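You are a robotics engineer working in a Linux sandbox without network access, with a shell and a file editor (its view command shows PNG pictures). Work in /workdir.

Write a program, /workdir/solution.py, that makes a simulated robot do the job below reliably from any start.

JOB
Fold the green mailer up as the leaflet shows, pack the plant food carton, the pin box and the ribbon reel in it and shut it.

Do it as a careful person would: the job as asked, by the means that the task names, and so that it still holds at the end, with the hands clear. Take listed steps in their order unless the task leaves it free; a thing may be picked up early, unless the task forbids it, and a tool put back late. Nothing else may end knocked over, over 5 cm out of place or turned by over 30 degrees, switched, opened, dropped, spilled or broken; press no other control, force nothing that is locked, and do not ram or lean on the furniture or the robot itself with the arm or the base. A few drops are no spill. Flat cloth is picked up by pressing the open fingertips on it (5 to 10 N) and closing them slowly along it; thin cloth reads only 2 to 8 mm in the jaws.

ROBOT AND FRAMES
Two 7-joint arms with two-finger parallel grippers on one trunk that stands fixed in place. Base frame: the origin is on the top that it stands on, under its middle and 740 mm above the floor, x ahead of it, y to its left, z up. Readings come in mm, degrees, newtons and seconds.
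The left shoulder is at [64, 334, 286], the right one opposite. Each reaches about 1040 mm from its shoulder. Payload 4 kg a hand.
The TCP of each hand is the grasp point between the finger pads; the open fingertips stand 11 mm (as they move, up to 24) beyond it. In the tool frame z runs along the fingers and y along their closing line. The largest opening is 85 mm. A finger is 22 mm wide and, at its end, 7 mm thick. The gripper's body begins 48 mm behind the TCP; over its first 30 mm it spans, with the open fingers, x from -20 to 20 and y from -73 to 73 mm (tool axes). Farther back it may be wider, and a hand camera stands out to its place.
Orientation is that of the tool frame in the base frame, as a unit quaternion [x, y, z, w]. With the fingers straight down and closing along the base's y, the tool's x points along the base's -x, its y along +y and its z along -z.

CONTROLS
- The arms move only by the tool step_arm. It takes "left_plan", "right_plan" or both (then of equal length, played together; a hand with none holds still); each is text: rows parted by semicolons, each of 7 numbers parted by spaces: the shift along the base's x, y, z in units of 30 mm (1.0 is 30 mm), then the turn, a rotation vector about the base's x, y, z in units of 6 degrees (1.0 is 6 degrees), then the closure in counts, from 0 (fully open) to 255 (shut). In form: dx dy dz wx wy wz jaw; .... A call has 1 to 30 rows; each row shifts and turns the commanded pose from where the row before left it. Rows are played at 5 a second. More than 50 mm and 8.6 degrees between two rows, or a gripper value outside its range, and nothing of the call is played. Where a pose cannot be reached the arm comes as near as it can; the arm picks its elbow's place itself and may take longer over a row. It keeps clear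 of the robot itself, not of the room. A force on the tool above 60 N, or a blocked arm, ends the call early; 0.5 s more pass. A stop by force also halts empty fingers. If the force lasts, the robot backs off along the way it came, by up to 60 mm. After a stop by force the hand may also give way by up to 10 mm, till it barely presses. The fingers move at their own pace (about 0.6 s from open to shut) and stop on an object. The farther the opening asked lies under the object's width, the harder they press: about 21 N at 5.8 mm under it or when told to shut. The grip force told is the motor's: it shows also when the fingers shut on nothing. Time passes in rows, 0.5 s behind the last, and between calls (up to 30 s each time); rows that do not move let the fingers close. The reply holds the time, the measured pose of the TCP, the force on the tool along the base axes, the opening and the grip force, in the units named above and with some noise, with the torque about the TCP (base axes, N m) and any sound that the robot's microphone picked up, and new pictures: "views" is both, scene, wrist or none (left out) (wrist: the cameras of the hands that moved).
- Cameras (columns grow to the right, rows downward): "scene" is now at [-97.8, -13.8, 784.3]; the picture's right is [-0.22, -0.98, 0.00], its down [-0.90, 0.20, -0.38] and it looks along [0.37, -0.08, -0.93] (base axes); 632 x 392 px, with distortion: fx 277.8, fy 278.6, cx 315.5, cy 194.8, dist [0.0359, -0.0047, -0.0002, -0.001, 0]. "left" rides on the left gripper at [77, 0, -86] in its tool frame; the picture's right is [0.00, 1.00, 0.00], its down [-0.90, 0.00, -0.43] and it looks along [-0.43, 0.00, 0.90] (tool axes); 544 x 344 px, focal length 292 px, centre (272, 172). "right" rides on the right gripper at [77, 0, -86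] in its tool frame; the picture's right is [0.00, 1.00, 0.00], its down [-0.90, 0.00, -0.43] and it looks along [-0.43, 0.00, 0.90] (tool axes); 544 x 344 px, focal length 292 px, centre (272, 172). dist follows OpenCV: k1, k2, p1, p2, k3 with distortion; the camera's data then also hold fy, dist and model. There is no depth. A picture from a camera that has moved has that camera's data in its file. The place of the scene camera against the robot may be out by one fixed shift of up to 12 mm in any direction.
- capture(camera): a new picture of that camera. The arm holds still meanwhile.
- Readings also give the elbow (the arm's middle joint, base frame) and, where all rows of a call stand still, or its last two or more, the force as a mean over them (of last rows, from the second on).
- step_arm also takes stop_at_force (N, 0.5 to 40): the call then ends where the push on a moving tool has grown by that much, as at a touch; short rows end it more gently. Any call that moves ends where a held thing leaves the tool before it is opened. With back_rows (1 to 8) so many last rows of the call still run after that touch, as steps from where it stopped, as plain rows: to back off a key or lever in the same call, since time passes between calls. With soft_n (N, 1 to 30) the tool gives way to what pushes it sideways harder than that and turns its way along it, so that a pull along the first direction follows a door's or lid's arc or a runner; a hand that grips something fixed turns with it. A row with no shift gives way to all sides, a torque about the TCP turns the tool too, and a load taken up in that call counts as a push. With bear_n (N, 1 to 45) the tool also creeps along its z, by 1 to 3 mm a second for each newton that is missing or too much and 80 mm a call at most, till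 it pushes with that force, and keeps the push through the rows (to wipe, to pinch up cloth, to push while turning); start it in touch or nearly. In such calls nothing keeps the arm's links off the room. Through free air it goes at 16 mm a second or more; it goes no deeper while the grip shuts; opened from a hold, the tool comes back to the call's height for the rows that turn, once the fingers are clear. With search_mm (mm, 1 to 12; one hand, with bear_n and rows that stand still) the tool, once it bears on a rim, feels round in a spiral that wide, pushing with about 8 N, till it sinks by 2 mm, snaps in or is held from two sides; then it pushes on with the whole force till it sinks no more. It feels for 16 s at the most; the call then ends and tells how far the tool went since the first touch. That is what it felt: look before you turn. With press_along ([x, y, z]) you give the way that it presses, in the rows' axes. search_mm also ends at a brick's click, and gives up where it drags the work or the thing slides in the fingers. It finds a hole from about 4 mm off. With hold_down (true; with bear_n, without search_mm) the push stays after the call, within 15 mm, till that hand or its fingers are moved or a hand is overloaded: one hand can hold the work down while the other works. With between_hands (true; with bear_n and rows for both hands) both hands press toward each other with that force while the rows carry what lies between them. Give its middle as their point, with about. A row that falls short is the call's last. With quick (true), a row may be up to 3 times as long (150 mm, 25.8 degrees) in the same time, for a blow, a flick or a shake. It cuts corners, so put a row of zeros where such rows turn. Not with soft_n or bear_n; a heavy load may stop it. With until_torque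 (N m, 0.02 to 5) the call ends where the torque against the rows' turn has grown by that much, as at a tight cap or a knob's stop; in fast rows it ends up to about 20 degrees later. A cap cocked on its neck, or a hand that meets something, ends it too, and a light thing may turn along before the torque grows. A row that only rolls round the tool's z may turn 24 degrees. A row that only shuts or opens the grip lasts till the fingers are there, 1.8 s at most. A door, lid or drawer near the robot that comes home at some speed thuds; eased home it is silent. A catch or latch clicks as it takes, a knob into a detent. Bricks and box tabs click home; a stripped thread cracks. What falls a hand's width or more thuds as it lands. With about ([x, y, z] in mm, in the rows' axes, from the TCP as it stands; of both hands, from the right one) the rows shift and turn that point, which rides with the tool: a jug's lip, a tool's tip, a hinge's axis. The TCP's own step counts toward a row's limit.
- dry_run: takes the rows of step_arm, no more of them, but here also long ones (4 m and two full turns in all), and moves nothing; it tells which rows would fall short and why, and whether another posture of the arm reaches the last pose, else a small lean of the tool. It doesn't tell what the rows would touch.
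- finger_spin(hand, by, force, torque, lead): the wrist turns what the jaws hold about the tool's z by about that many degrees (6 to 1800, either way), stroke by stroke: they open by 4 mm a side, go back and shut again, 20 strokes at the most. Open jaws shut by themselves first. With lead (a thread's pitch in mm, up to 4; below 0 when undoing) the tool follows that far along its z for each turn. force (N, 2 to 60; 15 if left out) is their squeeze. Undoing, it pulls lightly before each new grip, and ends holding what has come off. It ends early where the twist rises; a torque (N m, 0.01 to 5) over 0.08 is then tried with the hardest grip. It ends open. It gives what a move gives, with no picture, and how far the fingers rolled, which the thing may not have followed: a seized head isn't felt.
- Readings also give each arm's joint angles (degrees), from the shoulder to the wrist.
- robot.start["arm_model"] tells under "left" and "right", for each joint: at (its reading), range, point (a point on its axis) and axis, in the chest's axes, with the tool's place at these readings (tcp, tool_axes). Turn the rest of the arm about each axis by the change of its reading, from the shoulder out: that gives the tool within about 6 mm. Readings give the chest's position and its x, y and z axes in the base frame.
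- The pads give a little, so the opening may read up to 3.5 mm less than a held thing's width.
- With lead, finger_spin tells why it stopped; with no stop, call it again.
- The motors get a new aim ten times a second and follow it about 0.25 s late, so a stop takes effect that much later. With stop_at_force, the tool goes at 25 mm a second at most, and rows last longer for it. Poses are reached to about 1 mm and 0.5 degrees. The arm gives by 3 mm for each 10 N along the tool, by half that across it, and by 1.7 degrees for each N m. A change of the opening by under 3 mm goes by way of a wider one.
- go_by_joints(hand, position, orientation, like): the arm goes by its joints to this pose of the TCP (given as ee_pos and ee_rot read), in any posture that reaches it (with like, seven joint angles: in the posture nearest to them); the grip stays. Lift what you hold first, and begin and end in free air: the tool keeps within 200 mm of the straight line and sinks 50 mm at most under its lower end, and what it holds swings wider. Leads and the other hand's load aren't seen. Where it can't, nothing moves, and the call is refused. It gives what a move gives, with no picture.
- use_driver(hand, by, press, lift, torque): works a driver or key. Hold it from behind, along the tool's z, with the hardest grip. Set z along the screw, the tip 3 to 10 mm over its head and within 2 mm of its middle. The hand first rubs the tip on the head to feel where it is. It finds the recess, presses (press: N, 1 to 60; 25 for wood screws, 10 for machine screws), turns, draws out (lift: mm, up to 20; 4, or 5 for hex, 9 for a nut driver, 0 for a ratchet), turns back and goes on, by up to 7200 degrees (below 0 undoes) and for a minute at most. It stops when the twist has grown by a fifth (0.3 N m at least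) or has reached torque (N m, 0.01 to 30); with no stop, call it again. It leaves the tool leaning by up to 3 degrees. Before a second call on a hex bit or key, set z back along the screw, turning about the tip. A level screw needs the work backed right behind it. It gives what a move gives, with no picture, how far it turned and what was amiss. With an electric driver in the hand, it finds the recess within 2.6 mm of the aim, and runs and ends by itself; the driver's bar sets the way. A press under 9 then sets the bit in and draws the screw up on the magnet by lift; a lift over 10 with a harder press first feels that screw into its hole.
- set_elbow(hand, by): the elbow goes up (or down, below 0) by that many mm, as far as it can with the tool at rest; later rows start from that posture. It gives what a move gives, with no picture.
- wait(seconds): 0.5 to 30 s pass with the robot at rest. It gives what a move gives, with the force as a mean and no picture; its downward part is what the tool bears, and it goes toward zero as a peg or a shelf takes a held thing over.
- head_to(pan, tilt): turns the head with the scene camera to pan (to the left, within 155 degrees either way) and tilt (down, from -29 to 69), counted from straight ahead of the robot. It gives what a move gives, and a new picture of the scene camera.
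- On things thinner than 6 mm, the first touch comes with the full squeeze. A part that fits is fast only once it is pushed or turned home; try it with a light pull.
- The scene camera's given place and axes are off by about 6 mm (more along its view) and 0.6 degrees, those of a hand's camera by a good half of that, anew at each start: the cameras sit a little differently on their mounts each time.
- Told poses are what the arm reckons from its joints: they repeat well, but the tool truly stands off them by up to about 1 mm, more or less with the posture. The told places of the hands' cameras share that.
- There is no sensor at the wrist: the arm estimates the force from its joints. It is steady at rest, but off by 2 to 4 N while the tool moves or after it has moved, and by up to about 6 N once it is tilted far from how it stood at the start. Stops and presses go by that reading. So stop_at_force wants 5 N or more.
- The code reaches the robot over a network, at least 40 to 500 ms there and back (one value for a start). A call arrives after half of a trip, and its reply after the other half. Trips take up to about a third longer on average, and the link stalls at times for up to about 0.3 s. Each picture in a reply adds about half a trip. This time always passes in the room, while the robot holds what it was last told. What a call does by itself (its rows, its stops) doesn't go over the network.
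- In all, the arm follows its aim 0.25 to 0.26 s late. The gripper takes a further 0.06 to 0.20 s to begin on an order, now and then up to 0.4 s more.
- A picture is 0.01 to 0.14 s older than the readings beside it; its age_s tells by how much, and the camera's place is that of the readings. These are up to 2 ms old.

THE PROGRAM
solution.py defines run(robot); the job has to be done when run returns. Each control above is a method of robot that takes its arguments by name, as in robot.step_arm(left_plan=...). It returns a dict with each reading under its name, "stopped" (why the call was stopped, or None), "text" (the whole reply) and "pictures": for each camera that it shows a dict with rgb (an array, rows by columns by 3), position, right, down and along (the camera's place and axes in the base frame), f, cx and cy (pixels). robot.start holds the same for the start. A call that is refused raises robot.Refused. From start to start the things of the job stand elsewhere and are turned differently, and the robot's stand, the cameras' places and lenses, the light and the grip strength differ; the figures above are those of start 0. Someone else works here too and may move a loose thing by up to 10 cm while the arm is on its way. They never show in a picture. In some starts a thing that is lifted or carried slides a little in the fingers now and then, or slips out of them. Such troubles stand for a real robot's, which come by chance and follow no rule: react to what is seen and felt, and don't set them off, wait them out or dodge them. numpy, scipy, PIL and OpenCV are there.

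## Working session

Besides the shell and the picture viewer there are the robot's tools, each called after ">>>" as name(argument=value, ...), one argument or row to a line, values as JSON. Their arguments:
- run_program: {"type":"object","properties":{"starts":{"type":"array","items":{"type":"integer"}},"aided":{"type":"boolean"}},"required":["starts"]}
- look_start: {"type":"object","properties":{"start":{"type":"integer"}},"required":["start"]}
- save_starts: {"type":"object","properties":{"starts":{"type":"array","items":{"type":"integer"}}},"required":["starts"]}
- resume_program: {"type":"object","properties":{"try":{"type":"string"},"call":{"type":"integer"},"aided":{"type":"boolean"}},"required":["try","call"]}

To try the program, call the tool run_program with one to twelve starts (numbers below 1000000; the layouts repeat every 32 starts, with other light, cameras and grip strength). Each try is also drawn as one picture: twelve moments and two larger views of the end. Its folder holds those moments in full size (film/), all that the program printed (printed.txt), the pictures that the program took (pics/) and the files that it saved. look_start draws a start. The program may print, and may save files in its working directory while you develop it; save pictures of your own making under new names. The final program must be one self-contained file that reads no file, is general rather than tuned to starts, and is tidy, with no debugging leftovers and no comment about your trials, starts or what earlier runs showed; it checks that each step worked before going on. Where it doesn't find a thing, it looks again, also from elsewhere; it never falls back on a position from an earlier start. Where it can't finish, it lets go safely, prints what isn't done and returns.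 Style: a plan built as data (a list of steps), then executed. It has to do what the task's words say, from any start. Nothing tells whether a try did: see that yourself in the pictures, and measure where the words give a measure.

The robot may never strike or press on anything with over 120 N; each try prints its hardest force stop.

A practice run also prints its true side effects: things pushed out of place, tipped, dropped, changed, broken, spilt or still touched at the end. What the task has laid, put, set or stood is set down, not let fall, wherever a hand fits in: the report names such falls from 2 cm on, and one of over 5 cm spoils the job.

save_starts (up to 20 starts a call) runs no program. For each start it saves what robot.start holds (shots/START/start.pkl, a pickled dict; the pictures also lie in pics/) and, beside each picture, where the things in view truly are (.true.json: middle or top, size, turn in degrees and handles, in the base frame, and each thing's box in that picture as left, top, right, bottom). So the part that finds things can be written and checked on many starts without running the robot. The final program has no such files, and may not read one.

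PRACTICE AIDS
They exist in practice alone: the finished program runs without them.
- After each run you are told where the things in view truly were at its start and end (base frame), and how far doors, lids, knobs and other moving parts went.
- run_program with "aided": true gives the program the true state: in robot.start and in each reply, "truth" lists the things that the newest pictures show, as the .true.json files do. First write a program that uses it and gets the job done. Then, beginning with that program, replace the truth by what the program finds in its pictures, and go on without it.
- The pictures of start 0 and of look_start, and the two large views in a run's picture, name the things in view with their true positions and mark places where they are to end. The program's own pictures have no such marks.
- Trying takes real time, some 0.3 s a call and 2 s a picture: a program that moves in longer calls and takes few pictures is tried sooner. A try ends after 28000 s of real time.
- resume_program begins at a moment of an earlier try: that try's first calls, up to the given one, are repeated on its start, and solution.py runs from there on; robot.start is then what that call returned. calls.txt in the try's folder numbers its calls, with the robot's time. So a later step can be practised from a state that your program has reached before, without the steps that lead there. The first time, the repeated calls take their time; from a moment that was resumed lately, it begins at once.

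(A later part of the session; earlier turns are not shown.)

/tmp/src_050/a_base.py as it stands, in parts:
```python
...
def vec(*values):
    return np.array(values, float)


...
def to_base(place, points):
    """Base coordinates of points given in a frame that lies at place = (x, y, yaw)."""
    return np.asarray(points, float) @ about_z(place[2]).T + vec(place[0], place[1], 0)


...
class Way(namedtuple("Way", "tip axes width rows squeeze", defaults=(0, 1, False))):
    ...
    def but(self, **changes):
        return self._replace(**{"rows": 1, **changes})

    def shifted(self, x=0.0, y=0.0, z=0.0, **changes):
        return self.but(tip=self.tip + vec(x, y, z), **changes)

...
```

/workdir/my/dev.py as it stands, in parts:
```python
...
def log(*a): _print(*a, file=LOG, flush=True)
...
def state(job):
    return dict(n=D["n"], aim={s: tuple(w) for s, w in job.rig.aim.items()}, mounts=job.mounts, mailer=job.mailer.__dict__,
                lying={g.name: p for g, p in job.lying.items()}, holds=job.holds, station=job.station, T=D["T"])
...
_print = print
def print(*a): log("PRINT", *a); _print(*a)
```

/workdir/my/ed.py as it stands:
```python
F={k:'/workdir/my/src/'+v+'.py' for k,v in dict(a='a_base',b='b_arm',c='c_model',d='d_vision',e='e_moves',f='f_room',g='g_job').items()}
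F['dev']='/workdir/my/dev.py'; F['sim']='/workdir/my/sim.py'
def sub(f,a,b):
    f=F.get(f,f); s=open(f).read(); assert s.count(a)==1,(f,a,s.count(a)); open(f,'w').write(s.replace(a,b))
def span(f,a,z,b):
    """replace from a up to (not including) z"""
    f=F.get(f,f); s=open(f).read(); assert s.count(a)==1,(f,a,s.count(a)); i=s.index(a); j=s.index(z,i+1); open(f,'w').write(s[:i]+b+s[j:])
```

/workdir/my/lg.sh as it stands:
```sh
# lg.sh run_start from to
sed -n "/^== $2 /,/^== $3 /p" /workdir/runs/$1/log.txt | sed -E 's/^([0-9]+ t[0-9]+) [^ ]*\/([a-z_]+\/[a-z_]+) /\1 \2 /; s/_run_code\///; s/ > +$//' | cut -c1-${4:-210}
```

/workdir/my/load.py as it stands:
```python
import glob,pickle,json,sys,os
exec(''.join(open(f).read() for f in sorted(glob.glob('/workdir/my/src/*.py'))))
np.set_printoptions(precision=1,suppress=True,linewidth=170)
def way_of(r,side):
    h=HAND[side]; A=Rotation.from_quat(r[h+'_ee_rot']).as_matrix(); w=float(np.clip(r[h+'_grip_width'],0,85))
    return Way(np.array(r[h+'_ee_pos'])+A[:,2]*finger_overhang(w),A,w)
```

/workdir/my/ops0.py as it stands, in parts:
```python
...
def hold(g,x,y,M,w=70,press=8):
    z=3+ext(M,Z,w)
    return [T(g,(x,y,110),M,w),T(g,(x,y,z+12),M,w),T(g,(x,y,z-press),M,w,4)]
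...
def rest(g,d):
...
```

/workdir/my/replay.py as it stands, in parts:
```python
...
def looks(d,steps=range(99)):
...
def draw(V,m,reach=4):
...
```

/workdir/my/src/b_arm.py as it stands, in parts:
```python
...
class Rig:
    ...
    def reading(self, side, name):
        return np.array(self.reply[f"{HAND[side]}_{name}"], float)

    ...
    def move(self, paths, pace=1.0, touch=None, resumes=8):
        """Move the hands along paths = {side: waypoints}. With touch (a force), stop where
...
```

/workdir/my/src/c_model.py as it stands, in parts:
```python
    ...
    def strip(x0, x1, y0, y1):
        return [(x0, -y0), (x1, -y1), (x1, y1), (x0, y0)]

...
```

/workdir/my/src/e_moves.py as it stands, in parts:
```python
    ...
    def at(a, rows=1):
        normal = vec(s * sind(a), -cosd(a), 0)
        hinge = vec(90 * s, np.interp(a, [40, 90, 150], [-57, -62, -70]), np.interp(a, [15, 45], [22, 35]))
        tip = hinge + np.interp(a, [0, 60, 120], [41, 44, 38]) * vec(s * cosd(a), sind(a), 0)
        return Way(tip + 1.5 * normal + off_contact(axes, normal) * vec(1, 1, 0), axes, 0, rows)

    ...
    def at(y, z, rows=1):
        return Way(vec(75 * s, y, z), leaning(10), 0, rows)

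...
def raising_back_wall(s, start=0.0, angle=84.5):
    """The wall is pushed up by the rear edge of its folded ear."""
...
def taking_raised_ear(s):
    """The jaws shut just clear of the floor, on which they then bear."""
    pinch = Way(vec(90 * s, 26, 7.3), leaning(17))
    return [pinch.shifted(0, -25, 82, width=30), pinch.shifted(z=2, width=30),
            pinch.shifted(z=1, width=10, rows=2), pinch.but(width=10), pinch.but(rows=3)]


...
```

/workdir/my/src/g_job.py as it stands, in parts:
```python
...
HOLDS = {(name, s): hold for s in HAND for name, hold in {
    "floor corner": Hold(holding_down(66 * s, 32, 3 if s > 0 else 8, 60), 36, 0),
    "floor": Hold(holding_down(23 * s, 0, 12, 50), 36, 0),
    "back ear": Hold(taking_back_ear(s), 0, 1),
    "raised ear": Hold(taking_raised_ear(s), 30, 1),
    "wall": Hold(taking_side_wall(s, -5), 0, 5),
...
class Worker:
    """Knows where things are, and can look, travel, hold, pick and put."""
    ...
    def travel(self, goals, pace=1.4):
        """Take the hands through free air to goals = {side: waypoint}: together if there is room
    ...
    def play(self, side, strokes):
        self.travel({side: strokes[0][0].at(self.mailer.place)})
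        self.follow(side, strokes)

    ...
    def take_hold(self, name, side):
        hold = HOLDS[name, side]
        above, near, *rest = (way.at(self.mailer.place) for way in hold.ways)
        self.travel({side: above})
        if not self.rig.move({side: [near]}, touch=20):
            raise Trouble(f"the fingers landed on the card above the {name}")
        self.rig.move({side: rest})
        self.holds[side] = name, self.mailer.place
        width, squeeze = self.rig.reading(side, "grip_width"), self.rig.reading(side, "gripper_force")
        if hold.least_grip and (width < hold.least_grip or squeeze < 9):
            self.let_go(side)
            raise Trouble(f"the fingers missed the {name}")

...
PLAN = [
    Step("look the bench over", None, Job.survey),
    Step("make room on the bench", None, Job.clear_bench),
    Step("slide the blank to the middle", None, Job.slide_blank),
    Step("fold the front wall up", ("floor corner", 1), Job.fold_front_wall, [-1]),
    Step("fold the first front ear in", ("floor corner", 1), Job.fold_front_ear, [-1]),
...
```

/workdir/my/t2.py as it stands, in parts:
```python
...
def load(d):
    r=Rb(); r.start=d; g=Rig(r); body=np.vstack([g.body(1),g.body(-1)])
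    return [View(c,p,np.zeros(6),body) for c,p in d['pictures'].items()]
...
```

```bash
cd /workdir && python3 - <<'E'
import glob,re,pickle,numpy as np
for d in sorted(glob.glob('runs/0[45][019]_*')):
    try: A=dict(pickle.load(open(d+'/state.pkl','rb'))['arm'])
    except Exception as e: continue
    L=open(d+'/log.txt').read().split('== 12')
    if len(L)<2: continue
    g0=re.findall(r'@gre=([-\d,]+)',L[0])[-1]; L=L[1].split('== 13')[0].splitlines(); o=g0
    for l in L:
        m=re.match(r'(\d+) t\d+ raise_back_wall \| l (\(\d+,4\d,\d+\)) (F\S+) w0 \| \(r (\S+)\) >(.*)',l)
        if m: o+=f" push {m.group(2)} {m.group(3)} {m.group(4)} {m.group(5).strip()}"
        m=re.match(r'(\d+) t\d+ raise_back_wall/take_hold .*\| r (\S+ \S+) w(\d+)',l)
        if m and int(m.group(3))<15:
            n=int(m.group(1)); h='right'; o+=' || '+m.group(2)+' '+' '.join(f"{A[k][h+'_grip_width']:.1f}/{A[k][h+'_gripper_force']:.0f}" for k in (n,n+1))+f" dt{A[n]['clock']-A[n-1]['clock']:.0f}"; break
    print(d[5:].replace('start',''),o)
E
```

```text
049_0 309,-138,2,90,0
049_1 308,-138,2,90,0
049_17 309,-139,2,90,0
049_19 308,-138,2,90,0
049_21 293,-125,2,103,0
049_26 294,-121,2,101,0
049_29 296,-125,2,97,0
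049_3 309,-137,2,90,0
049_4 309,-138,2,90,0
049_6 309,-138,2,90,0
049_7 310,-139,2,90,0
049_9 310,-137,2,90,0
050_0 309,-138,2,90,0
050_12 309,-138,2,90,0
050_14 307,-137,2,90,0
050_15 309,-138,2,90,0
050_19 309,-138,2,90,0
050_2 306,-138,2,90,0
050_21 300,-133,2,98,0
050_26 288,-118,2,95,0
050_5 308,-138,2,90,0
050_6 309,-138,2,90,0
050_9 309,-138,2,90,0
051_0 308,-138,2,90,0
051_10 309,-138,2,90,0
051_14 308,-138,2,90,0
051_15 310,-138,2,90,0
051_19 308,-138,2,90,0
051_2 307,-137,2,90,0
051_21 310,-141,2,95,0
051_23 308,-137,2,90,0
051_25 308,-138,2,90,0
051_26 261,-143,2,88,0
051_3 310,-137,2,90,0
051_6 308,-137,2,90,0
```

```bash
cd /workdir && cat > my/t12.py <<'E'
import glob,re,pickle,sys,numpy as np
for d in sorted(glob.glob('runs/'+sys.argv[1])):
    try: A=dict(pickle.load(open(d+'/state.pkl','rb'))['arm'])
    except Exception as e: continue
    L=open(d+'/log.txt').read().split('== 12')
    if len(L)<2: continue
    g0=(re.findall(r'@gre=([-\d,]+)',L[0]) or [''])[-1]; L=L[1].split('== 13')[0].splitlines(); o=g0[:8]
    for l in L:
        m=re.match(r'(\d+) t\d+ \S*raise_back_wall \| l (\(\d+,4\d,\d+\)) (F\S+) w0 \| \(r (\S+)\) >(.*)',l)
        if m: o+=f" push {m.group(2)} {m.group(3)} {m.group(4)} {m.group(5).strip()}"
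        m=re.match(r'(\d+) t\d+ \S*raise_back_wall/take_hold .*\| r (\S+ \S+) w(\d+)',l)
        if m and int(m.group(3))<15:
            n=int(m.group(1)); h='right'; o+=' || '+m.group(2)+' '+' '.join(f"{A[k][h+'_grip_width']:.1f}/{A[k][h+'_gripper_force']:.0f}" for k in (n,n+1))+f" dt{A[n]['clock']-A[n-1]['clock']:.0f}"; break
    print(d[5:].replace('start',''),o)
E
python3 my/t12.py '0[45][019]_*'
```

```text
049_0 309,-138 push (89,47,71) F(1,1,7) F(-1,2,34) @gre=312,-137,2,89,0 LBE=95 BW=84 || (-90,25,5) F(0,0,5) 2.8/15 2.8/16 dt4
049_1 308,-138 push (89,46,70) F(0,3,9) F(0,1,33) @gre=310,-137,2,89,0 LBE=94 BW=84 || (-89,25,5) F(3,0,5) 2.8/12 2.8/12 dt8
049_17 309,-139 push (89,48,71) F(2,2,10) F(-1,2,33) @gre=311,-138,2,89,0 LBE=95 BW=84 || (-89,26,5) F(0,-1,3) 3.2/6 3.2/6 dt13
049_19 308,-138 push (90,47,70) F(2,2,9) F(-2,5,36) @gre=310,-138,2,89,0 BW=85 || (-89,26,5) F(2,1,3) 3.1/34 2.8/34 dt3
049_21 293,-125 push (89,47,71) F(2,1,10) F(-2,4,35) @gre=295,-125,2,101,0 LBE=97 BW=84 || (-90,25,5) F(-1,-1,2) 2.9/24 2.9/24 dt3
049_26 294,-121 push (89,48,71) F(2,0,11) F(0,3,34) @gre=297,-120,2,100,0 LBE=94 BW=82 || (-89,26,6) F(5,-1,3) 3.1/25 2.9/26 dt3
049_29 296,-125 push (89,47,73) F(2,2,17) F(-1,4,34) @gre=300,-124,2,95,0 BW=78 || (-90,25,6) F(4,2,4) 2.9/18 2.9/18 dt4
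049_3 309,-137 push (89,47,70) F(0,1,9) F(-1,4,35) @gre=312,-138,2,89,0 LBE=92 BW=85 || (-89,25,5) F(0,1,6) 2.7/22 2.7/22 dt3
049_4 309,-138 push (90,47,70) F(0,4,10) F(0,3,36) @gre=311,-137,2,89,0 LBE=93 BW=85 || (-90,25,5) F(1,-1,2) 2.8/26 2.8/26 dt3
049_6 309,-138 push (88,45,71) F(-1,2,10) F(-3,0,33) @gre=312,-138,2,88,0 LBE=96 BW=82 || (-89,25,5) F(0,-1,3) 3.6/3 0.0/15 dt12
049_7 310,-139 push (89,47,71) F(-2,1,10) F(-1,5,35) @gre=313,-138,2,89,0 LBE=94 BW=83 || (-91,26,5) F(-4,1,5) 2.8/30 2.8/29 dt3
049_9 310,-137 push (89,47,71) F(1,2,9) F(-1,4,34) @gre=312,-137,2,89,0 LBE=95 BW=84 || (-91,26,5) F(0,1,4) 2.8/29 2.8/29 dt3
050_0 309,-138 push (89,48,71) F(1,1,9) F(2,5,34) @gre=311,-138,2,89,0 LBE=94 BW=85 || (-90,25,6) F(0,0,6) 2.8/16 2.8/16 dt4
050_12 309,-138 push (89,47,71) F(-1,0,11) F(-1,2,33) @gre=311,-137,2,89,0 LBE=94 BW=83 || (-90,26,5) F(0,0,2) 3.1/3 3.1/3 dt12
050_14 307,-137 push (90,48,71) F(0,4,10) F(-4,5,34) @gre=310,-137,2,89,0 LW=-2 LBE=94 BW=85 || (-89,25,6) F(2,0,3) 3.2/27 2.9/26 dt8
050_15 309,-138 push (89,47,70) F(0,1,9) F(1,6,34) @gre=312,-137,2,89,0 LBE=94 BW=83 || (-90,25,6) F(-1,1,5) 2.8/23 2.8/23 dt3
050_19 309,-138 push (89,47,70) F(2,1,10) F(-2,5,35) @gre=311,-138,2,89,0 LW=-2 BW=85 || (-89,25,6) F(2,1,0) 3.1/33 2.8/34 dt3
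050_2 306,-138 push (89,47,71) F(0,2,10) F(-2,4,36) @gre=308,-137,2,88,0 LBE=98 BW=84 || (-89,25,6) F(2,2,3) 3.3/23 2.7/23 dt3
050_21 300,-133 push (89,48,71) F(1,2,12) F(-3,3,34) @gre=302,-133,2,97,0 LBE=96 BW=84 || (-89,25,5) F(1,-2,4) 2.9/25 2.9/25 dt8
050_26 288,-118 push (89,48,71) F(2,3,10) F(-1,5,36) @gre=290,-117,2,93,0 LBE=95 BW=85 || (-89,25,5) F(4,-1,4) 3.1/25 2.9/26 dt3
050_5 308,-138 push (89,47,70) F(-1,0,10) F(-1,1,34) @gre=310,-137,2,89,0 LBE=94 BW=85 || (-90,25,5) F(1,2,6) 2.8/16 2.8/15 dt4
050_6 309,-138 push (89,46,71) F(-1,2,9) F(-2,2,32) @gre=311,-137,2,89,0 LBE=95 BW=85 || (-90,25,5) F(0,-2,4) 4.0/2 0.0/14 dt12
050_9 309,-138 push (90,48,71) F(0,2,7) F(0,2,34) @gre=312,-138,2,89,0 LBE=95 BW=84 || (-90,25,5) F(1,-1,3) 2.8/28 2.8/28 dt3
051_0 308,-138 push (90,47,71) F(0,1,8) F(1,3,33) @gre=310,-137,2,89,0 LBE=92 BW=85 || (-91,26,7) F(1,1,2) 3.1/4 30.0/0 dt8
051_10 309,-138 push (89,48,70) F(0,1,8) F(-2,2,33) @gre=311,-137,2,89,0 LBE=94 BW=85 || (-90,25,7) F(1,-1,1) 3.1/4 29.9/0 dt8
051_14 308,-138 push (89,47,71) F(1,2,10) F(-1,3,30) @gre=312,-137,2,89,0 LBE=93 BW=83 || (-89,25,7) F(1,0,-1) 3.2/6 29.9/0 dt7
051_15 310,-138 push (87,46,73) F(1,3,15) F(-2,1,29) @gre=314,-137,2,88,0 LBE=94 BW=61 || (-90,26,7) F(2,1,-1) 2.8/23 2.8/22 dt2
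051_19 308,-138 push (89,47,70) F(3,1,9) F(-2,4,34) @gre=310,-138,2,89,0 LBE=94 BW=86 || (-89,25,7) F(2,0,-4) 3.1/34 2.8/34 dt2
051_2 307,-137 push (89,47,71) F(0,1,11) F(1,2,30) @gre=310,-137,2,88,0 LBE=97 BW=83 || (-89,25,8) F(2,1,-2) 3.3/23 2.7/23 dt3
051_21 310,-141 push (89,47,71) F(2,3,11) F(-2,2,33) @gre=312,-140,2,94,0 BW=84 || (-90,25,7) F(1,0,0) 3.2/6 29.9/0 dt8
051_23 308,-137 push (89,47,71) F(1,4,9) F(0,4,34) @gre=310,-137,2,89,0 LBE=96 BW=85 || (-89,26,6) F(1,-2,-1) 3.9/2 30.0/0 dt8
051_25 308,-138 push (90,48,71) F(0,4,8) F(-2,5,35) @gre=311,-138,2,89,0 LBE=92 BW=85 || (-90,25,6) F(3,2,0) 3.2/36 2.9/36 dt3
051_26 261,-143 push (89,48,71) F(2,3,10) F(0,2,33) @gre=263,-142,2,87,0 LBE=94 BW=85 || (-90,26,7) F(3,-1,-2) 3.1/25 2.9/26 dt3
051_3 310,-137 push (89,47,70) F(1,1,9) F(0,4,35) @gre=312,-137,2,89,0 LBE=94 BW=85 || (-90,26,7) F(2,0,0) 3.1/4 30.0/0 dt12
051_6 308,-137 push (89,48,71) F(-1,2,9) F(-2,3,33) @gre=311,-137,2,89,0 LBE=95 BW=84 || (-89,25,7) F(0,-1,1) 3.6/2 30.0/0 dt8
```

```bash
cd /workdir && cat my/build.py; cat my/x2.py | head -30; python3 - <<'E'
import pickle
for d,a in (('050_start12',None),('049_start17',None)):
    A=pickle.load(open(f'runs/{d}/state.pkl','rb'))['arm']
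    i=[k for k,(n,r) in enumerate(A) if 'right_grip_width' in r and 3<r['right_grip_width']<3.3 and r['right_gripper_force']<8 and n>150][0]
    print(d,[(n,r['right_grip_width'],r['right_gripper_force']) for n,r in A[i:i+16] if 'right_grip_width' in r])
E
grep -n "^17[5-8] " runs/051_start0/calls.txt; python3 - <<'E'
import pickle
A=dict(pickle.load(open('/workdir/runs/051_start0/state.pkl','rb'))['arm']); print({k:v for k,v in A[177].items() if 'left' not in k})
E
```

```text
"""build.py final | dev|truth [LAST|+n] [run:step ...] [x=file]"""
import sys,glob,pickle,zlib,base64
src=''.join(open(f).read() for f in sorted(glob.glob('/workdir/my/src/*.py')))
if sys.argv[1] in('dev','truth'):
    last=sys.argv[2] if len(sys.argv)>2 else '99'; res={}; extra=''
    for a in sys.argv[3:]:
        if a.startswith('x='): extra+=open('/workdir/'+a[2:]).read(); continue
        r,k=a.split(':'); d=pickle.load(open(f'/workdir/runs/{r}/state.pkl','rb')); s=pickle.loads(d['states'][int(k)])
        t=[float(l.split()[1]) for l in open(f'/workdir/runs/{r}/calls.txt') if l.split()[0]==str(s['n'])][0]
        res[t]=base64.b85encode(zlib.compress(pickle.dumps((int(k),s,d['common'])))).decode(); print('resume',r,'at call',s['n'],'t',t)
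    src+=f'\nTRUTH={sys.argv[1]=="truth"}\nLAST={last!r}\nRES={res!r}\n'+open('/workdir/my/dev.py').read()+extra
open('/workdir/solution.py','w').write(src); print(len(src.splitlines()),'lines')
def probe(self):
    rng = np.random.default_rng(int(self.rig.reading(1, "ee_pos")[0] * 10) + int(abs(self.mailer.place[1]))); out = []; rig = self.rig
    empty = Room.__new__(Room); empty.points = np.array([[2000., 0, 0]]); empty.back = (vec(1, 0, 0), np.inf)
    for side in HAND:
        for x, y in ((410, 450), (250, 680)):
            self.travel({side: Way(vec(410, 450 * side, 370), turn([0, 18, 0]) @ hanging(0), 85), -side: Way(vec(x, -y * side, 370), about_z(bearing((330 - y) * side, x - 60) * (x < 400)) @ turn([0, 18, 0]) @ hanging(0), 85)})
            for s in HAND:
                log("elbow", f3(rig.reading(s, "elbow") - Arm(s, [rig.aim[s]]).elbow[0]), f3(rig.reading(s, "joint angles")))
                r = rig.call("set_elbow", hand=HAND[s], by=200); log(r["text"][-200:])
                log("elbow", f3(rig.reading(s, "elbow") - Arm(s, [rig.aim[s]]).elbow[0]), f3(rig.reading(s, "joint angles")), rig.aim[s].distance(rig.measured(s)))
            space = Space(empty, side); n = 0
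            while n < 90:
                grip = gripping(GOODS[1], rng.choice(LEANS)).at(vec(rng.uniform(-50, 420), side * rng.uniform(-380, 300), rng.uniform(0, 360)))
                ways = reaching_for(grip)
                if space.cost(ways).max() > 25: continue
                path = space.flight(rig.aim[side], ways[0], rig.roll(side))[1] + ways[1:]
                if len(path) > 30: continue
                r = _call(rig, "dry_run", **{HAND[side] + "_plan": rig.plan_text(side, path)}); n += 1
                out.append(dict(side=side, path=[tuple(w) for w in path], other=rig.body(-side), reply={k: v for k, v in r.items() if k not in ("truth", "pictures")}))
    pickle.dump(out, open("probe.pkl", "wb")); return True
PLAN[1] = PLAN[1]._replace(action=probe)
050_start12 [(175, 3.1, 3.3), (176, 3.1, 3.1), (177, 3.1, 3.4), (178, 3.1, 4.0), (179, 3.1, 2.9), (183, 30.0, 0.0), (184, 84.8, 0.0), (188, 49.6, 0.0), (189, 49.6, 0.0), (190, 49.6, 0.1)]
049_start17 [(187, 3.2, 6.5), (188, 3.2, 6.2), (189, 3.2, 5.7), (190, 3.2, 6.5), (191, 3.2, 6.4), (195, 3.2, 6.5), (196, 3.2, 6.3), (197, 3.2, 6.3), (198, 3.2, 6.6), (199, 3.2, 6.5), (200, 3.2, 6.5), (201, 3.2, 6.1), (202, 3.2, 6.3)]
175:175 310.3 s step_arm
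176:176 314.3 s step_arm
177:177 321.9 s step_arm
178:178 324.7 s step_arm
{'stopped': None, 'clock': 321.9, 'right_ee_pos': [288.9, -226.7, 30.4], 'right_ee_rot': [0.989, -0.005, -0.149, -0.002], 'right_wrist_force': [-0.6, 1.0, 1.9], 'right_torque': [-0.2, -0.28, 0.15], 'right_grip_width': 3.1, 'right_gripper_force': 3.6, 'right_joint angles': [9.4, 36.5, -10.9, 127.3, 1.3, 32.8, -21.0], 'right_elbow': [307.2, -294.9, 625.2], "right joints allow a turn about the tool's z of": [210.0, -270.0], 'chest position': [-0.1, 0.0, 285.6], 'chest axes': [[1.0, 0.0, 0.0001], [0.0, 1.0, 0.0], [-0.0001, 0.0, 1.0]], 'head pan, tilt': [0.0, 68.7]}
```

```bash
cd /workdir && cat > my/x3.py <<'E'

_th = Worker.take_hold
def take_hold(self, name, side):
    if name != "raised ear": return _th(self, name, side)
    above, near, *rest = (way.at(self.mailer.place) for way in HOLDS[name, side].ways); rig = self.rig; p = rest[-1]
    self.travel({side: above}); rig.move({side: [near]}, touch=20)
    def do(tag, ways):
        t = rig.reply["clock"]; rig.move({side: ways}); _print(tag, f"{rig.reading(side, 'grip_width'):.1f}/{rig.reading(side, 'gripper_force'):.0f} dt{rig.reply['clock'] - t:.0f}", end="; ")
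    for dx in (0, 2, -2):
        q = p.shifted(*to_base(vec(0, 0, self.mailer.place[2]), vec(dx, 0, 0))); wide = [q.but(width=30, rows=3)]
        _print("\ndx", dx, end=": ")
        do("plain", [q.but(width=10, rows=2), q.but(width=10), q.but(rows=3)]); do("regrip7", [q.but(width=7), q.but()]); rig.move({side: wide})
        do("direct", [q.but()]); rig.move({side: wide})
        do("5", [q.but(width=5)]); do("then0", [q.but()]); rig.move({side: wide})
        do("10+1row", [q.but(width=10, rows=2), q.but()]); do("regrip12", [q.but(width=12), q.but()]); rig.move({side: wide})
    raise SystemExit
Worker.take_hold = take_hold
E
python3 my/build.py dev +1 051_start6:12 051_start23:12 x=my/x3.py
```

```text
resume 051_start6 at call 197 t 417.5
resume 051_start23 at call 162 t 342.6
2124 lines
```

>>> resume_program(
  try="runs/051_start6",
  call=197,
  aided=true,
)

```text
start 6: the program ran to its end; ended at 526 s after 46 calls; force stops 0; side effects: sample box right back ear is still touched; picture: runs/052_start6/film.png
truly, at the start (base frame, mm): green mailer middle [99.0, -161.0, 2.0], turned -88.0 degrees; plant food carton middle [53.0, 168.0, 8.0], turned -6.0 degrees; green mailer inside top [103.0, -161.0, 3.0], turned -88.0 degrees; pin box middle [348.0, -404.0, 8.0], turned 152.0 degrees; ribbon reel middle [233.0, -358.0, 8.0], turned -30.0 degrees; tape roll middle [610.0, -600.0, 24.0], turned -90.0 degrees; leaflet middle [554.0, -148.0, 133.0], turned -102.0 degrees; green mailer left lid wing middle [276.0, -48.0, 2.0], turned to 0.0 degrees (shut 90.0, open 0.0); green mailer tuck flap middle [365.0, -152.0, 2.0], turned to -0.0 degrees (shut 90.0, open 0.0); green mailer lid middle [279.0, -155.0, 2.0], turned to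 -0.0 degrees (shut 90.0, open 0.0); green mailer left back ear middle [185.0, -43.0, 2.0], turned to 0.0 degrees (shut 90.0, open 0.0); green mailer back wall middle [190.0, -158.0, 2.0], turned to -0.0 degrees (shut 90.0, open 0.0); green mailer right lid wing middle [283.0, -263.0, 2.0], turned to 0.0 degrees (shut 90.0, open 0.0); green mailer left outer wall middle [95.0, -33.0, 2.0], turned to -0.0 degrees (shut 90.0, open 0.0); green mailer left wall top middle [93.0, 5.0, 2.0], turned to 0.0 degrees (shut 90.0, open 0.0); green mailer left inner wall middle [92.0, 42.0, 2.0], turned to 0.0 degrees (shut 90.0, open 0.0)
truly, at the end (base frame, mm): green mailer middle [312.0, -141.0, 2.0], turned 89.0 degrees; plant food carton middle [342.0, 292.0, 8.0], turned 60.0 degrees; pin box middle [343.0, -461.0, 8.0], turned 160.0 degrees; ribbon reel middle [253.0, -552.0, 8.0], turned -69.0 degrees; green mailer left back ear middle [274.0, -231.0, 38.0], turned to 89.3 degrees (shut 90.0, open 0.0); green mailer right lid wing middle [242.0, -32.0, 124.0], turned to 0.3 degrees (shut 90.0, open 0.0); green mailer left outer wall middle [309.0, -269.0, 2.0], turned to 0.1 degrees (shut 90.0, open 0.0); green mailer left front ear middle [343.0, -232.0, 36.0], turned to 90.8 degrees (shut 90.0, open 0.0); green mailer right back ear middle [278.0, -47.0, 38.0], turned to 82.9 degrees (shut 90.0, open 0.0); green mailer left wall top middle [308.0, -307.0, 2.0], turned to 0.1 degrees (shut 90.0, open 0.0); green mailer right front ear middle [347.0, -53.0, 36.0], turned to 92.1 degrees (shut 90.0, open 0.0); green mailer back wall middle [251.0, -140.0, 36.0], turned to 82.6 degrees (shut 90.0, open 0.0); green mailer lid middle [239.0, -140.0, 124.0], turned to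 -0.1 degrees (shut 90.0, open 0.0); green mailer left lid wing middle [237.0, -247.0, 124.0], turned to 0.4 degrees (shut 90.0, open 0.0); green mailer right outer wall middle [314.0, -13.0, 2.0], turned to 0.3 degrees (shut 90.0, open 0.0); green mailer left inner wall middle [307.0, -340.0, 18.0], turned to 29.1 degrees (shut 90.0, open 0.0)
truly, parts that move: green mailer left lid wing turns from 90 (shut) to 0 (open) degrees: 0 at the start, 0 to 0.5 on the way, 0.4 at the end; green mailer tuck flap turns from 90 (shut) to 0 (open) degrees: -0 at the start, -0 to 0.3 on the way, 0.2 at the end; green mailer lid turns from 90 (shut) to 0 (open) degrees: -0 at the start, -0.1 to 0.3 on the way, -0.1 at the end; green mailer left back ear turns from 90 (shut) to 0 (open) degrees: 0 at the start, 0 to 159.4 on the way, 89.3 at the end; green mailer back wall turns from 90 (shut) to 0 (open) degrees: -0 at the start, -0.3 to 82.6 on the way, 82.6 at the end; green mailer right lid wing turns from 90 (shut) to 0 (open) degrees: 0 at the start, 0 to 0.3 on the way, 0.3 at the end; green mailer left outer wall turns from 90 (shut) to 0 (open) degrees: -0 at the start, -0.1 to 0.2 on the way, 0.1 at the end; green mailer left wall top turns from 90 (shut) to 0 (open) degrees: 0 at the start, 0 to 4.3 on the way, 0.1 at the end

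dx 0: plain 4.0/2 dt12; regrip7 2.7/20 dt2; direct 3.1/20 dt1; 5 4.0/0 dt2; then0 2.7/20 dt1; 10+1row 2.7/20 dt2; regrip12 2.7/20 dt2; 
dx 2: plain 3.1/5 dt7; regrip7 2.7/20 dt2; direct 3.1/20 dt2; 5 4.0/0 dt1; then0 2.7/20 dt1; 10+1row 3.1/20 dt2; regrip12 3.1/20 dt2; 
dx -2: plain 3.6/4 dt7; regrip7 2.7/20 dt1; direct 3.1/20 dt1; 5 4.8/0 dt2; then0 3.1/19 dt1; 10+1row 3.1/20 dt2; regrip12 2.7/20 dt2;
```

>>> resume_program(
  try="runs/051_start23",
  call=162,
  aided=true,
)

```text
start 23: the program ran to its end; ended at 436 s after 46 calls; force stops 0; side effects: sample box right back ear is still touched; picture: runs/053_start23/film.png
truly, at the start (base frame, mm): green mailer middle [215.0, -272.0, 2.0], turned 81.0 degrees; plant food carton middle [35.0, -595.0, 8.0], turned -53.0 degrees; green mailer inside top [211.0, -272.0, 3.0], turned 81.0 degrees; pin box middle [242.0, 74.0, 8.0], turned -21.0 degrees; ribbon reel middle [38.0, 94.0, 8.0], turned 107.0 degrees; green mailer right inner wall middle [246.0, -72.0, 2.0], turned to 0.0 degrees (shut 90.0, open 0.0); green mailer right front ear middle [321.0, -172.0, 2.0], turned to -0.0 degrees (shut 90.0, open 0.0); green mailer right wall top middle [240.0, -108.0, 2.0], turned to 0.0 degrees (shut 90.0, open 0.0); green mailer right outer wall middle [235.0, -146.0, 2.0], turned to -0.0 degrees (shut 90.0, open 0.0); green mailer left front ear middle [285.0, -400.0, 2.0], turned to -0.0 degrees (shut 90.0, open 0.0); green mailer right back ear middle [144.0, -145.0, 2.0], turned to 0.0 degrees (shut 90.0, open 0.0); green mailer front wall middle [304.0, -286.0, 2.0], turned to 0.0 degrees (shut 90.0, open 0.0); green mailer left outer wall middle [195.0, -399.0, 2.0], turned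 to -0.0 degrees (shut 90.0, open 0.0); green mailer back wall middle [125.0, -258.0, 2.0], turned to -0.0 degrees (shut 90.0, open 0.0); green mailer right lid wing middle [53.0, -138.0, 2.0], turned to 0.0 degrees (shut 90.0, open 0.0)
truly, at the end (base frame, mm): green mailer middle [310.0, -142.0, 2.0], turned 89.0 degrees; plant food carton middle [35.0, -595.0, 8.0], turned -53.0 degrees; pin box middle [281.0, 320.0, 8.0], turned -100.0 degrees; ribbon reel middle [310.0, 199.0, 8.0], turned 96.0 degrees; green mailer left back ear middle [275.0, -231.0, 37.0], turned to 90.2 degrees (shut 90.0, open 0.0); green mailer right lid wing middle [244.0, -33.0, 125.0], turned to -0.6 degrees (shut 90.0, open 0.0); green mailer left outer wall middle [309.0, -270.0, 2.0], turned to 0.0 degrees (shut 90.0, open 0.0); green mailer left front ear middle [343.0, -231.0, 36.0], turned to 91.6 degrees (shut 90.0, open 0.0); green mailer right back ear middle [277.0, -50.0, 37.0], turned to 85.9 degrees (shut 90.0, open 0.0); green mailer left wall top middle [308.0, -307.0, 2.0], turned to -0.1 degrees (shut 90.0, open 0.0); green mailer right front ear middle [345.0, -53.0, 36.0], turned to 92.4 degrees (shut 90.0, open 0.0); green mailer back wall middle [251.0, -141.0, 36.0], turned to 84.8 degrees (shut 90.0, open 0.0); green mailer lid middle [243.0, -141.0, 125.0], turned to 0.0 degrees (shut 90.0, open 0.0); green mailer left lid wing middle [242.0, -248.0, 125.0], turned to 0.4 degrees (shut 90.0, open 0.0); green mailer right outer wall middle [312.0, -14.0, 2.0], turned to 0.1 degrees (shut 90.0, open 0.0); green mailer left inner wall middle [308.0, -341.0, 17.0], turned to 27.1 degrees (shut 90.0, open 0.0)
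truly, parts that move: green mailer right inner wall turns from 90 (shut) to 0 (open) degrees: 0 at the start, 0 to 60.7 on the way, 27 at the end; green mailer right front ear turns from 90 (shut) to 0 (open) degrees: -0 at the start, -22.5 to 160.2 on the way, 92.4 at the end; green mailer right wall top turns from 90 (shut) to 0 (open) degrees: 0 at the start, -0.2 to 7 on the way, 0.7 at the end; green mailer right outer wall turns from 90 (shut) to 0 (open) degrees: -0 at the start, -0.1 to 0.2 on the way, 0.1 at the end; green mailer left front ear turns from 90 (shut) to 0 (open) degrees: -0 at the start, -22.5 to 160.1 on the way, 91.6 at the end; green mailer right back ear turns from 90 (shut) to 0 (open) degrees: 0 at the start, 0 to 160.1 on the way, 85.9 at the end; green mailer front wall turns from 90 (shut) to 0 (open) degrees: 0 at the start, 0 to 144.7 on the way, 85.7 at the end; green mailer left outer wall turns from 90 (shut) to 0 (open) degrees: -0 at the start, -0.1 to 0.3 on the way, 0 at the end

dx 0: plain 3.1/20 dt3; regrip7 2.7/20 dt2; direct 2.7/20 dt2; 5 3.9/0 dt1; then0 2.7/20 dt1; 10+1row 2.7/20 dt2; regrip12 2.7/20 dt2; 
dx 2: plain 3.1/20 dt3; regrip7 3.1/20 dt2; direct 2.7/20 dt1; 5 3.9/0 dt2; then0 2.7/20 dt1; 10+1row 2.7/19 dt2; regrip12 2.7/19 dt2; 
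dx -2: plain 3.1/20 dt3; regrip7 2.7/20 dt2; direct 2.7/19 dt2; 5 3.9/0 dt2; then0 2.7/20 dt1; 10+1row 2.7/20 dt2; regrip12 2.7/20 dt2;
```

```bash
cd /workdir && python3 - <<'E'
import sys; sys.path.insert(0,'/workdir/my')
from ed import *
sub('e','pinch.shifted(z=1, width=10, rows=2), pinch.but(width=10), pinch.but(rows=3)]','pinch.but(width=12, rows=2), pinch, pinch.but(rows=2)]')
sub('g','''        width, squeeze = self.rig.reading(side, "grip_width"), self.rig.reading(side, "gripper_force")
        if hold.least_grip and (width < hold.least_grip or squeeze < 9):
''','''        if hold.least_grip and self.rig.reading(side, "gripper_force") < 9:
            self.rig.move({side: [rest[-1].but(width=hold.least_grip + 10), rest[-1].but()]})
        if self.rig.reading(side, "grip_width") < hold.least_grip:
''')
E
cat > my/x3.py <<'E'

def chunks(self, side):
    first, push = raising_back_wall(side)
    self.play(side, [first] + [push[i:i + 3] for i in range(0, 18, 3)]); return True
PLAN[12] = PLAN[12]._replace(action=chunks)
E
python3 my/build.py dev +1 051_start15:12 x=my/x3.py; python3 my/sheet.py 2>&1 | tail -3; head -5 my/sheet.py; ls runs/051_start15/film | head -20
```

```text
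resume 051_start15 at call 192 t 411.1
2113 lines
    sheet(sys.argv[4:],sys.argv[1],int(sys.argv[2]),float(sys.argv[3]))
                       ~~~~~~~~^^^
IndexError: list index out of range
import sys
from PIL import Image
def sheet(paths,out,cols=3,scale=1.0):
    ims=[Image.open(p).convert('RGB') for p in paths]
    ims=[i.resize((int(i.width*scale),int(i.height*scale)),Image.LANCZOS) for i in ims]
00_0s.png
01_33s.png
02_76s.png
03_112s.png
04_159s.png
05_197s.png
06_263s.png
07_324s.png
08_380s.png
09_410s.png
10_454s.png
11_478s.png
```

>>> resume_program(
  try="runs/051_start15",
  call=192,
  aided=true,
)

```text
start 15: the program ran to its end; ended at 436 s after 13 calls; force stops 0; side effects: sample box is still touched; sample box right back ear is still touched; picture: runs/054_start15/film.png
truly, at the start (base frame, mm): green mailer middle [165.0, 117.0, 2.0], turned -119.0 degrees; plant food carton middle [188.0, 444.0, 8.0], turned 50.0 degrees; green mailer inside top [168.0, 115.0, 3.0], turned -119.0 degrees; pin box middle [36.0, -164.0, 8.0], turned 8.0 degrees; ribbon reel middle [215.0, -169.0, 8.0], turned 179.0 degrees; envelope box middle [620.0, 600.0, 40.0], turned -96.0 degrees; green mailer tuck flap middle [398.0, -12.0, 2.0], turned to -0.0 degrees (shut 90.0, open 0.0); green mailer lid middle [323.0, 30.0, 2.0], turned to -0.0 degrees (shut 90.0, open 0.0); green mailer left lid wing middle [375.0, 124.0, 2.0], turned to 0.0 degrees (shut 90.0, open 0.0); green mailer right lid wing middle [271.0, -65.0, 2.0], turned to 0.0 degrees (shut 90.0, open 0.0); green mailer back wall middle [245.0, 73.0, 2.0], turned to -0.0 degrees (shut 90.0, open 0.0); green mailer left back ear middle [299.0, 174.0, 2.0], turned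 to 0.0 degrees (shut 90.0, open 0.0); green mailer right back ear middle [188.0, -27.0, 2.0], turned to 0.0 degrees (shut 90.0, open 0.0); leaflet middle [533.0, 245.0, 133.0], turned -79.0 degrees; green mailer left outer wall middle [227.0, 229.0, 2.0], turned to -0.0 degrees (shut 90.0, open 0.0); green mailer right outer wall middle [103.0, 5.0, 2.0], turned to -0.0 degrees (shut 90.0, open 0.0)
truly, at the end (base frame, mm): green mailer middle [312.0, -137.0, 2.0], turned 89.0 degrees; plant food carton middle [188.0, 444.0, 8.0], turned 50.0 degrees; pin box middle [459.0, -158.0, 8.0], turned -60.0 degrees; ribbon reel middle [459.0, -281.0, 8.0], turned -161.0 degrees; green mailer right lid wing middle [244.0, -28.0, 124.0], turned to 0.3 degrees (shut 90.0, open 0.0); green mailer right back ear middle [279.0, -49.0, 37.0], turned to 93.9 degrees (shut 90.0, open 0.0); green mailer front wall middle [371.0, -139.0, 36.0], turned to 86.4 degrees (shut 90.0, open 0.0); green mailer back wall middle [252.0, -136.0, 36.0], turned to 83.2 degrees (shut 90.0, open 0.0); green mailer left front ear middle [344.0, -227.0, 36.0], turned to 91.8 degrees (shut 90.0, open 0.0); green mailer lid middle [241.0, -136.0, 125.0], turned to -0.1 degrees (shut 90.0, open 0.0); green mailer left outer wall middle [310.0, -265.0, 2.0], turned to 0.1 degrees (shut 90.0, open 0.0); green mailer right outer wall middle [315.0, -9.0, 2.0], turned to 0.4 degrees (shut 90.0, open 0.0); green mailer right wall top middle [316.0, 28.0, 2.0], turned to 0.0 degrees (shut 90.0, open 0.0); green mailer right inner wall middle [317.0, 61.0, 19.0], turned to 28.8 degrees (shut 90.0, open 0.0); green mailer left wall top middle [309.0, -303.0, 2.0], turned to 0.1 degrees (shut 90.0, open 0.0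); green mailer tuck flap middle [231.0, -136.0, 210.0], turned to -0.0 degrees (shut 90.0, open 0.0)
truly, parts that move: green mailer tuck flap turns from 90 (shut) to 0 (open) degrees: -0 at the start, -0 to -0 on the way, -0 at the end; green mailer lid turns from 90 (shut) to 0 (open) degrees: -0 at the start, -0.1 to -0 on the way, -0.1 at the end; green mailer left lid wing turns from 90 (shut) to 0 (open) degrees: 0 at the start, 0 to 0.4 on the way, 0.3 at the end; green mailer right lid wing turns from 90 (shut) to 0 (open) degrees: 0 at the start, 0 to 0.4 on the way, 0.3 at the end; green mailer back wall turns from 90 (shut) to 0 (open) degrees: -0 at the start, -0 to 83.2 on the way, 83.2 at the end; green mailer left back ear turns from 90 (shut) to 0 (open) degrees: 0 at the start, 0 to 159.9 on the way, 91.3 at the end; green mailer right back ear turns from 90 (shut) to 0 (open) degrees: 0 at the start, 0 to 159.6 on the way, 93.9 at the end; green mailer left outer wall turns from 90 (shut) to 0 (open) degrees: -0 at the start, -0.1 to 0.2 on the way, 0.1 at the end
```

```bash
cd /workdir && sh my/lg.sh 054_start15 12 13 190; python3 - <<'E'
exec(open('/workdir/my/load.py').read()); exec(open('/workdir/my/replay.py').read())
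ims=[draw(V,t) for step,n,m,t,V in looks('/workdir/runs/051_start15',[12])][:3]
cv2.imwrite('/tmp/a.png',np.vstack(ims))
E
```

```text
== 12 fold the back wall up (call 192, cpu 1)
193 t414 travel/fly | r (-23,1,112) F(1,0,0) w50
194 t418 keep_hold/take_hold | r (-23,0,18) F(1,0,0) w50
195 t420 keep_hold/take_hold | r (-23,0,5) F(0,4,18) w52
196 t421 keep_hold/press | r (-23,-1,4) F(0,5,31) w53
197 t423 keep_hold/press | r (-23,-1,4) F(-2,6,37) w52
198 t425 travel/fly | l (90,143,94) F(1,1,1) w0 | (r F(-1,5,37))
199 t428 chunks | l (91,132,20) F(1,7,3) w0 | (r F(-2,5,36))
200 t429 chunks | l (91,124,34) F(1,6,2) w0 | (r F(0,4,35)) >  @gre=312,-138,2,89,0 LBE=93 BW=11  
201 t430 chunks | l (91,115,46) F(2,9,2) w0 | (r F(0,4,35)) >  BW=21  
202 t432 chunks | l (90,102,59) F(3,9,5) w0 | (r F(0,3,34)) >  BW=35  
203 t433 chunks | l (90,85,69) F(2,6,8) w0 | (r F(0,3,35)) >  BW=52  
204 t435 chunks | l (89,66,72) F(1,5,9) w0 | (r F(0,3,34)) >  BW=67  
205 t436 chunks | l (89,47,71) F(1,2,10) w0 | (r F(0,3,34)) >  BW=83  
END 13 205 {'scene': [3.3, -5.4, 13.2, 0.3, -0.0, 0.1], 'left': [1.9, 4.7, 9.4, -0.2, -0.2, -0.2], 'right': [-0.3, -0.8, 3.5, 0.1, 0.4, 0.3]}
```

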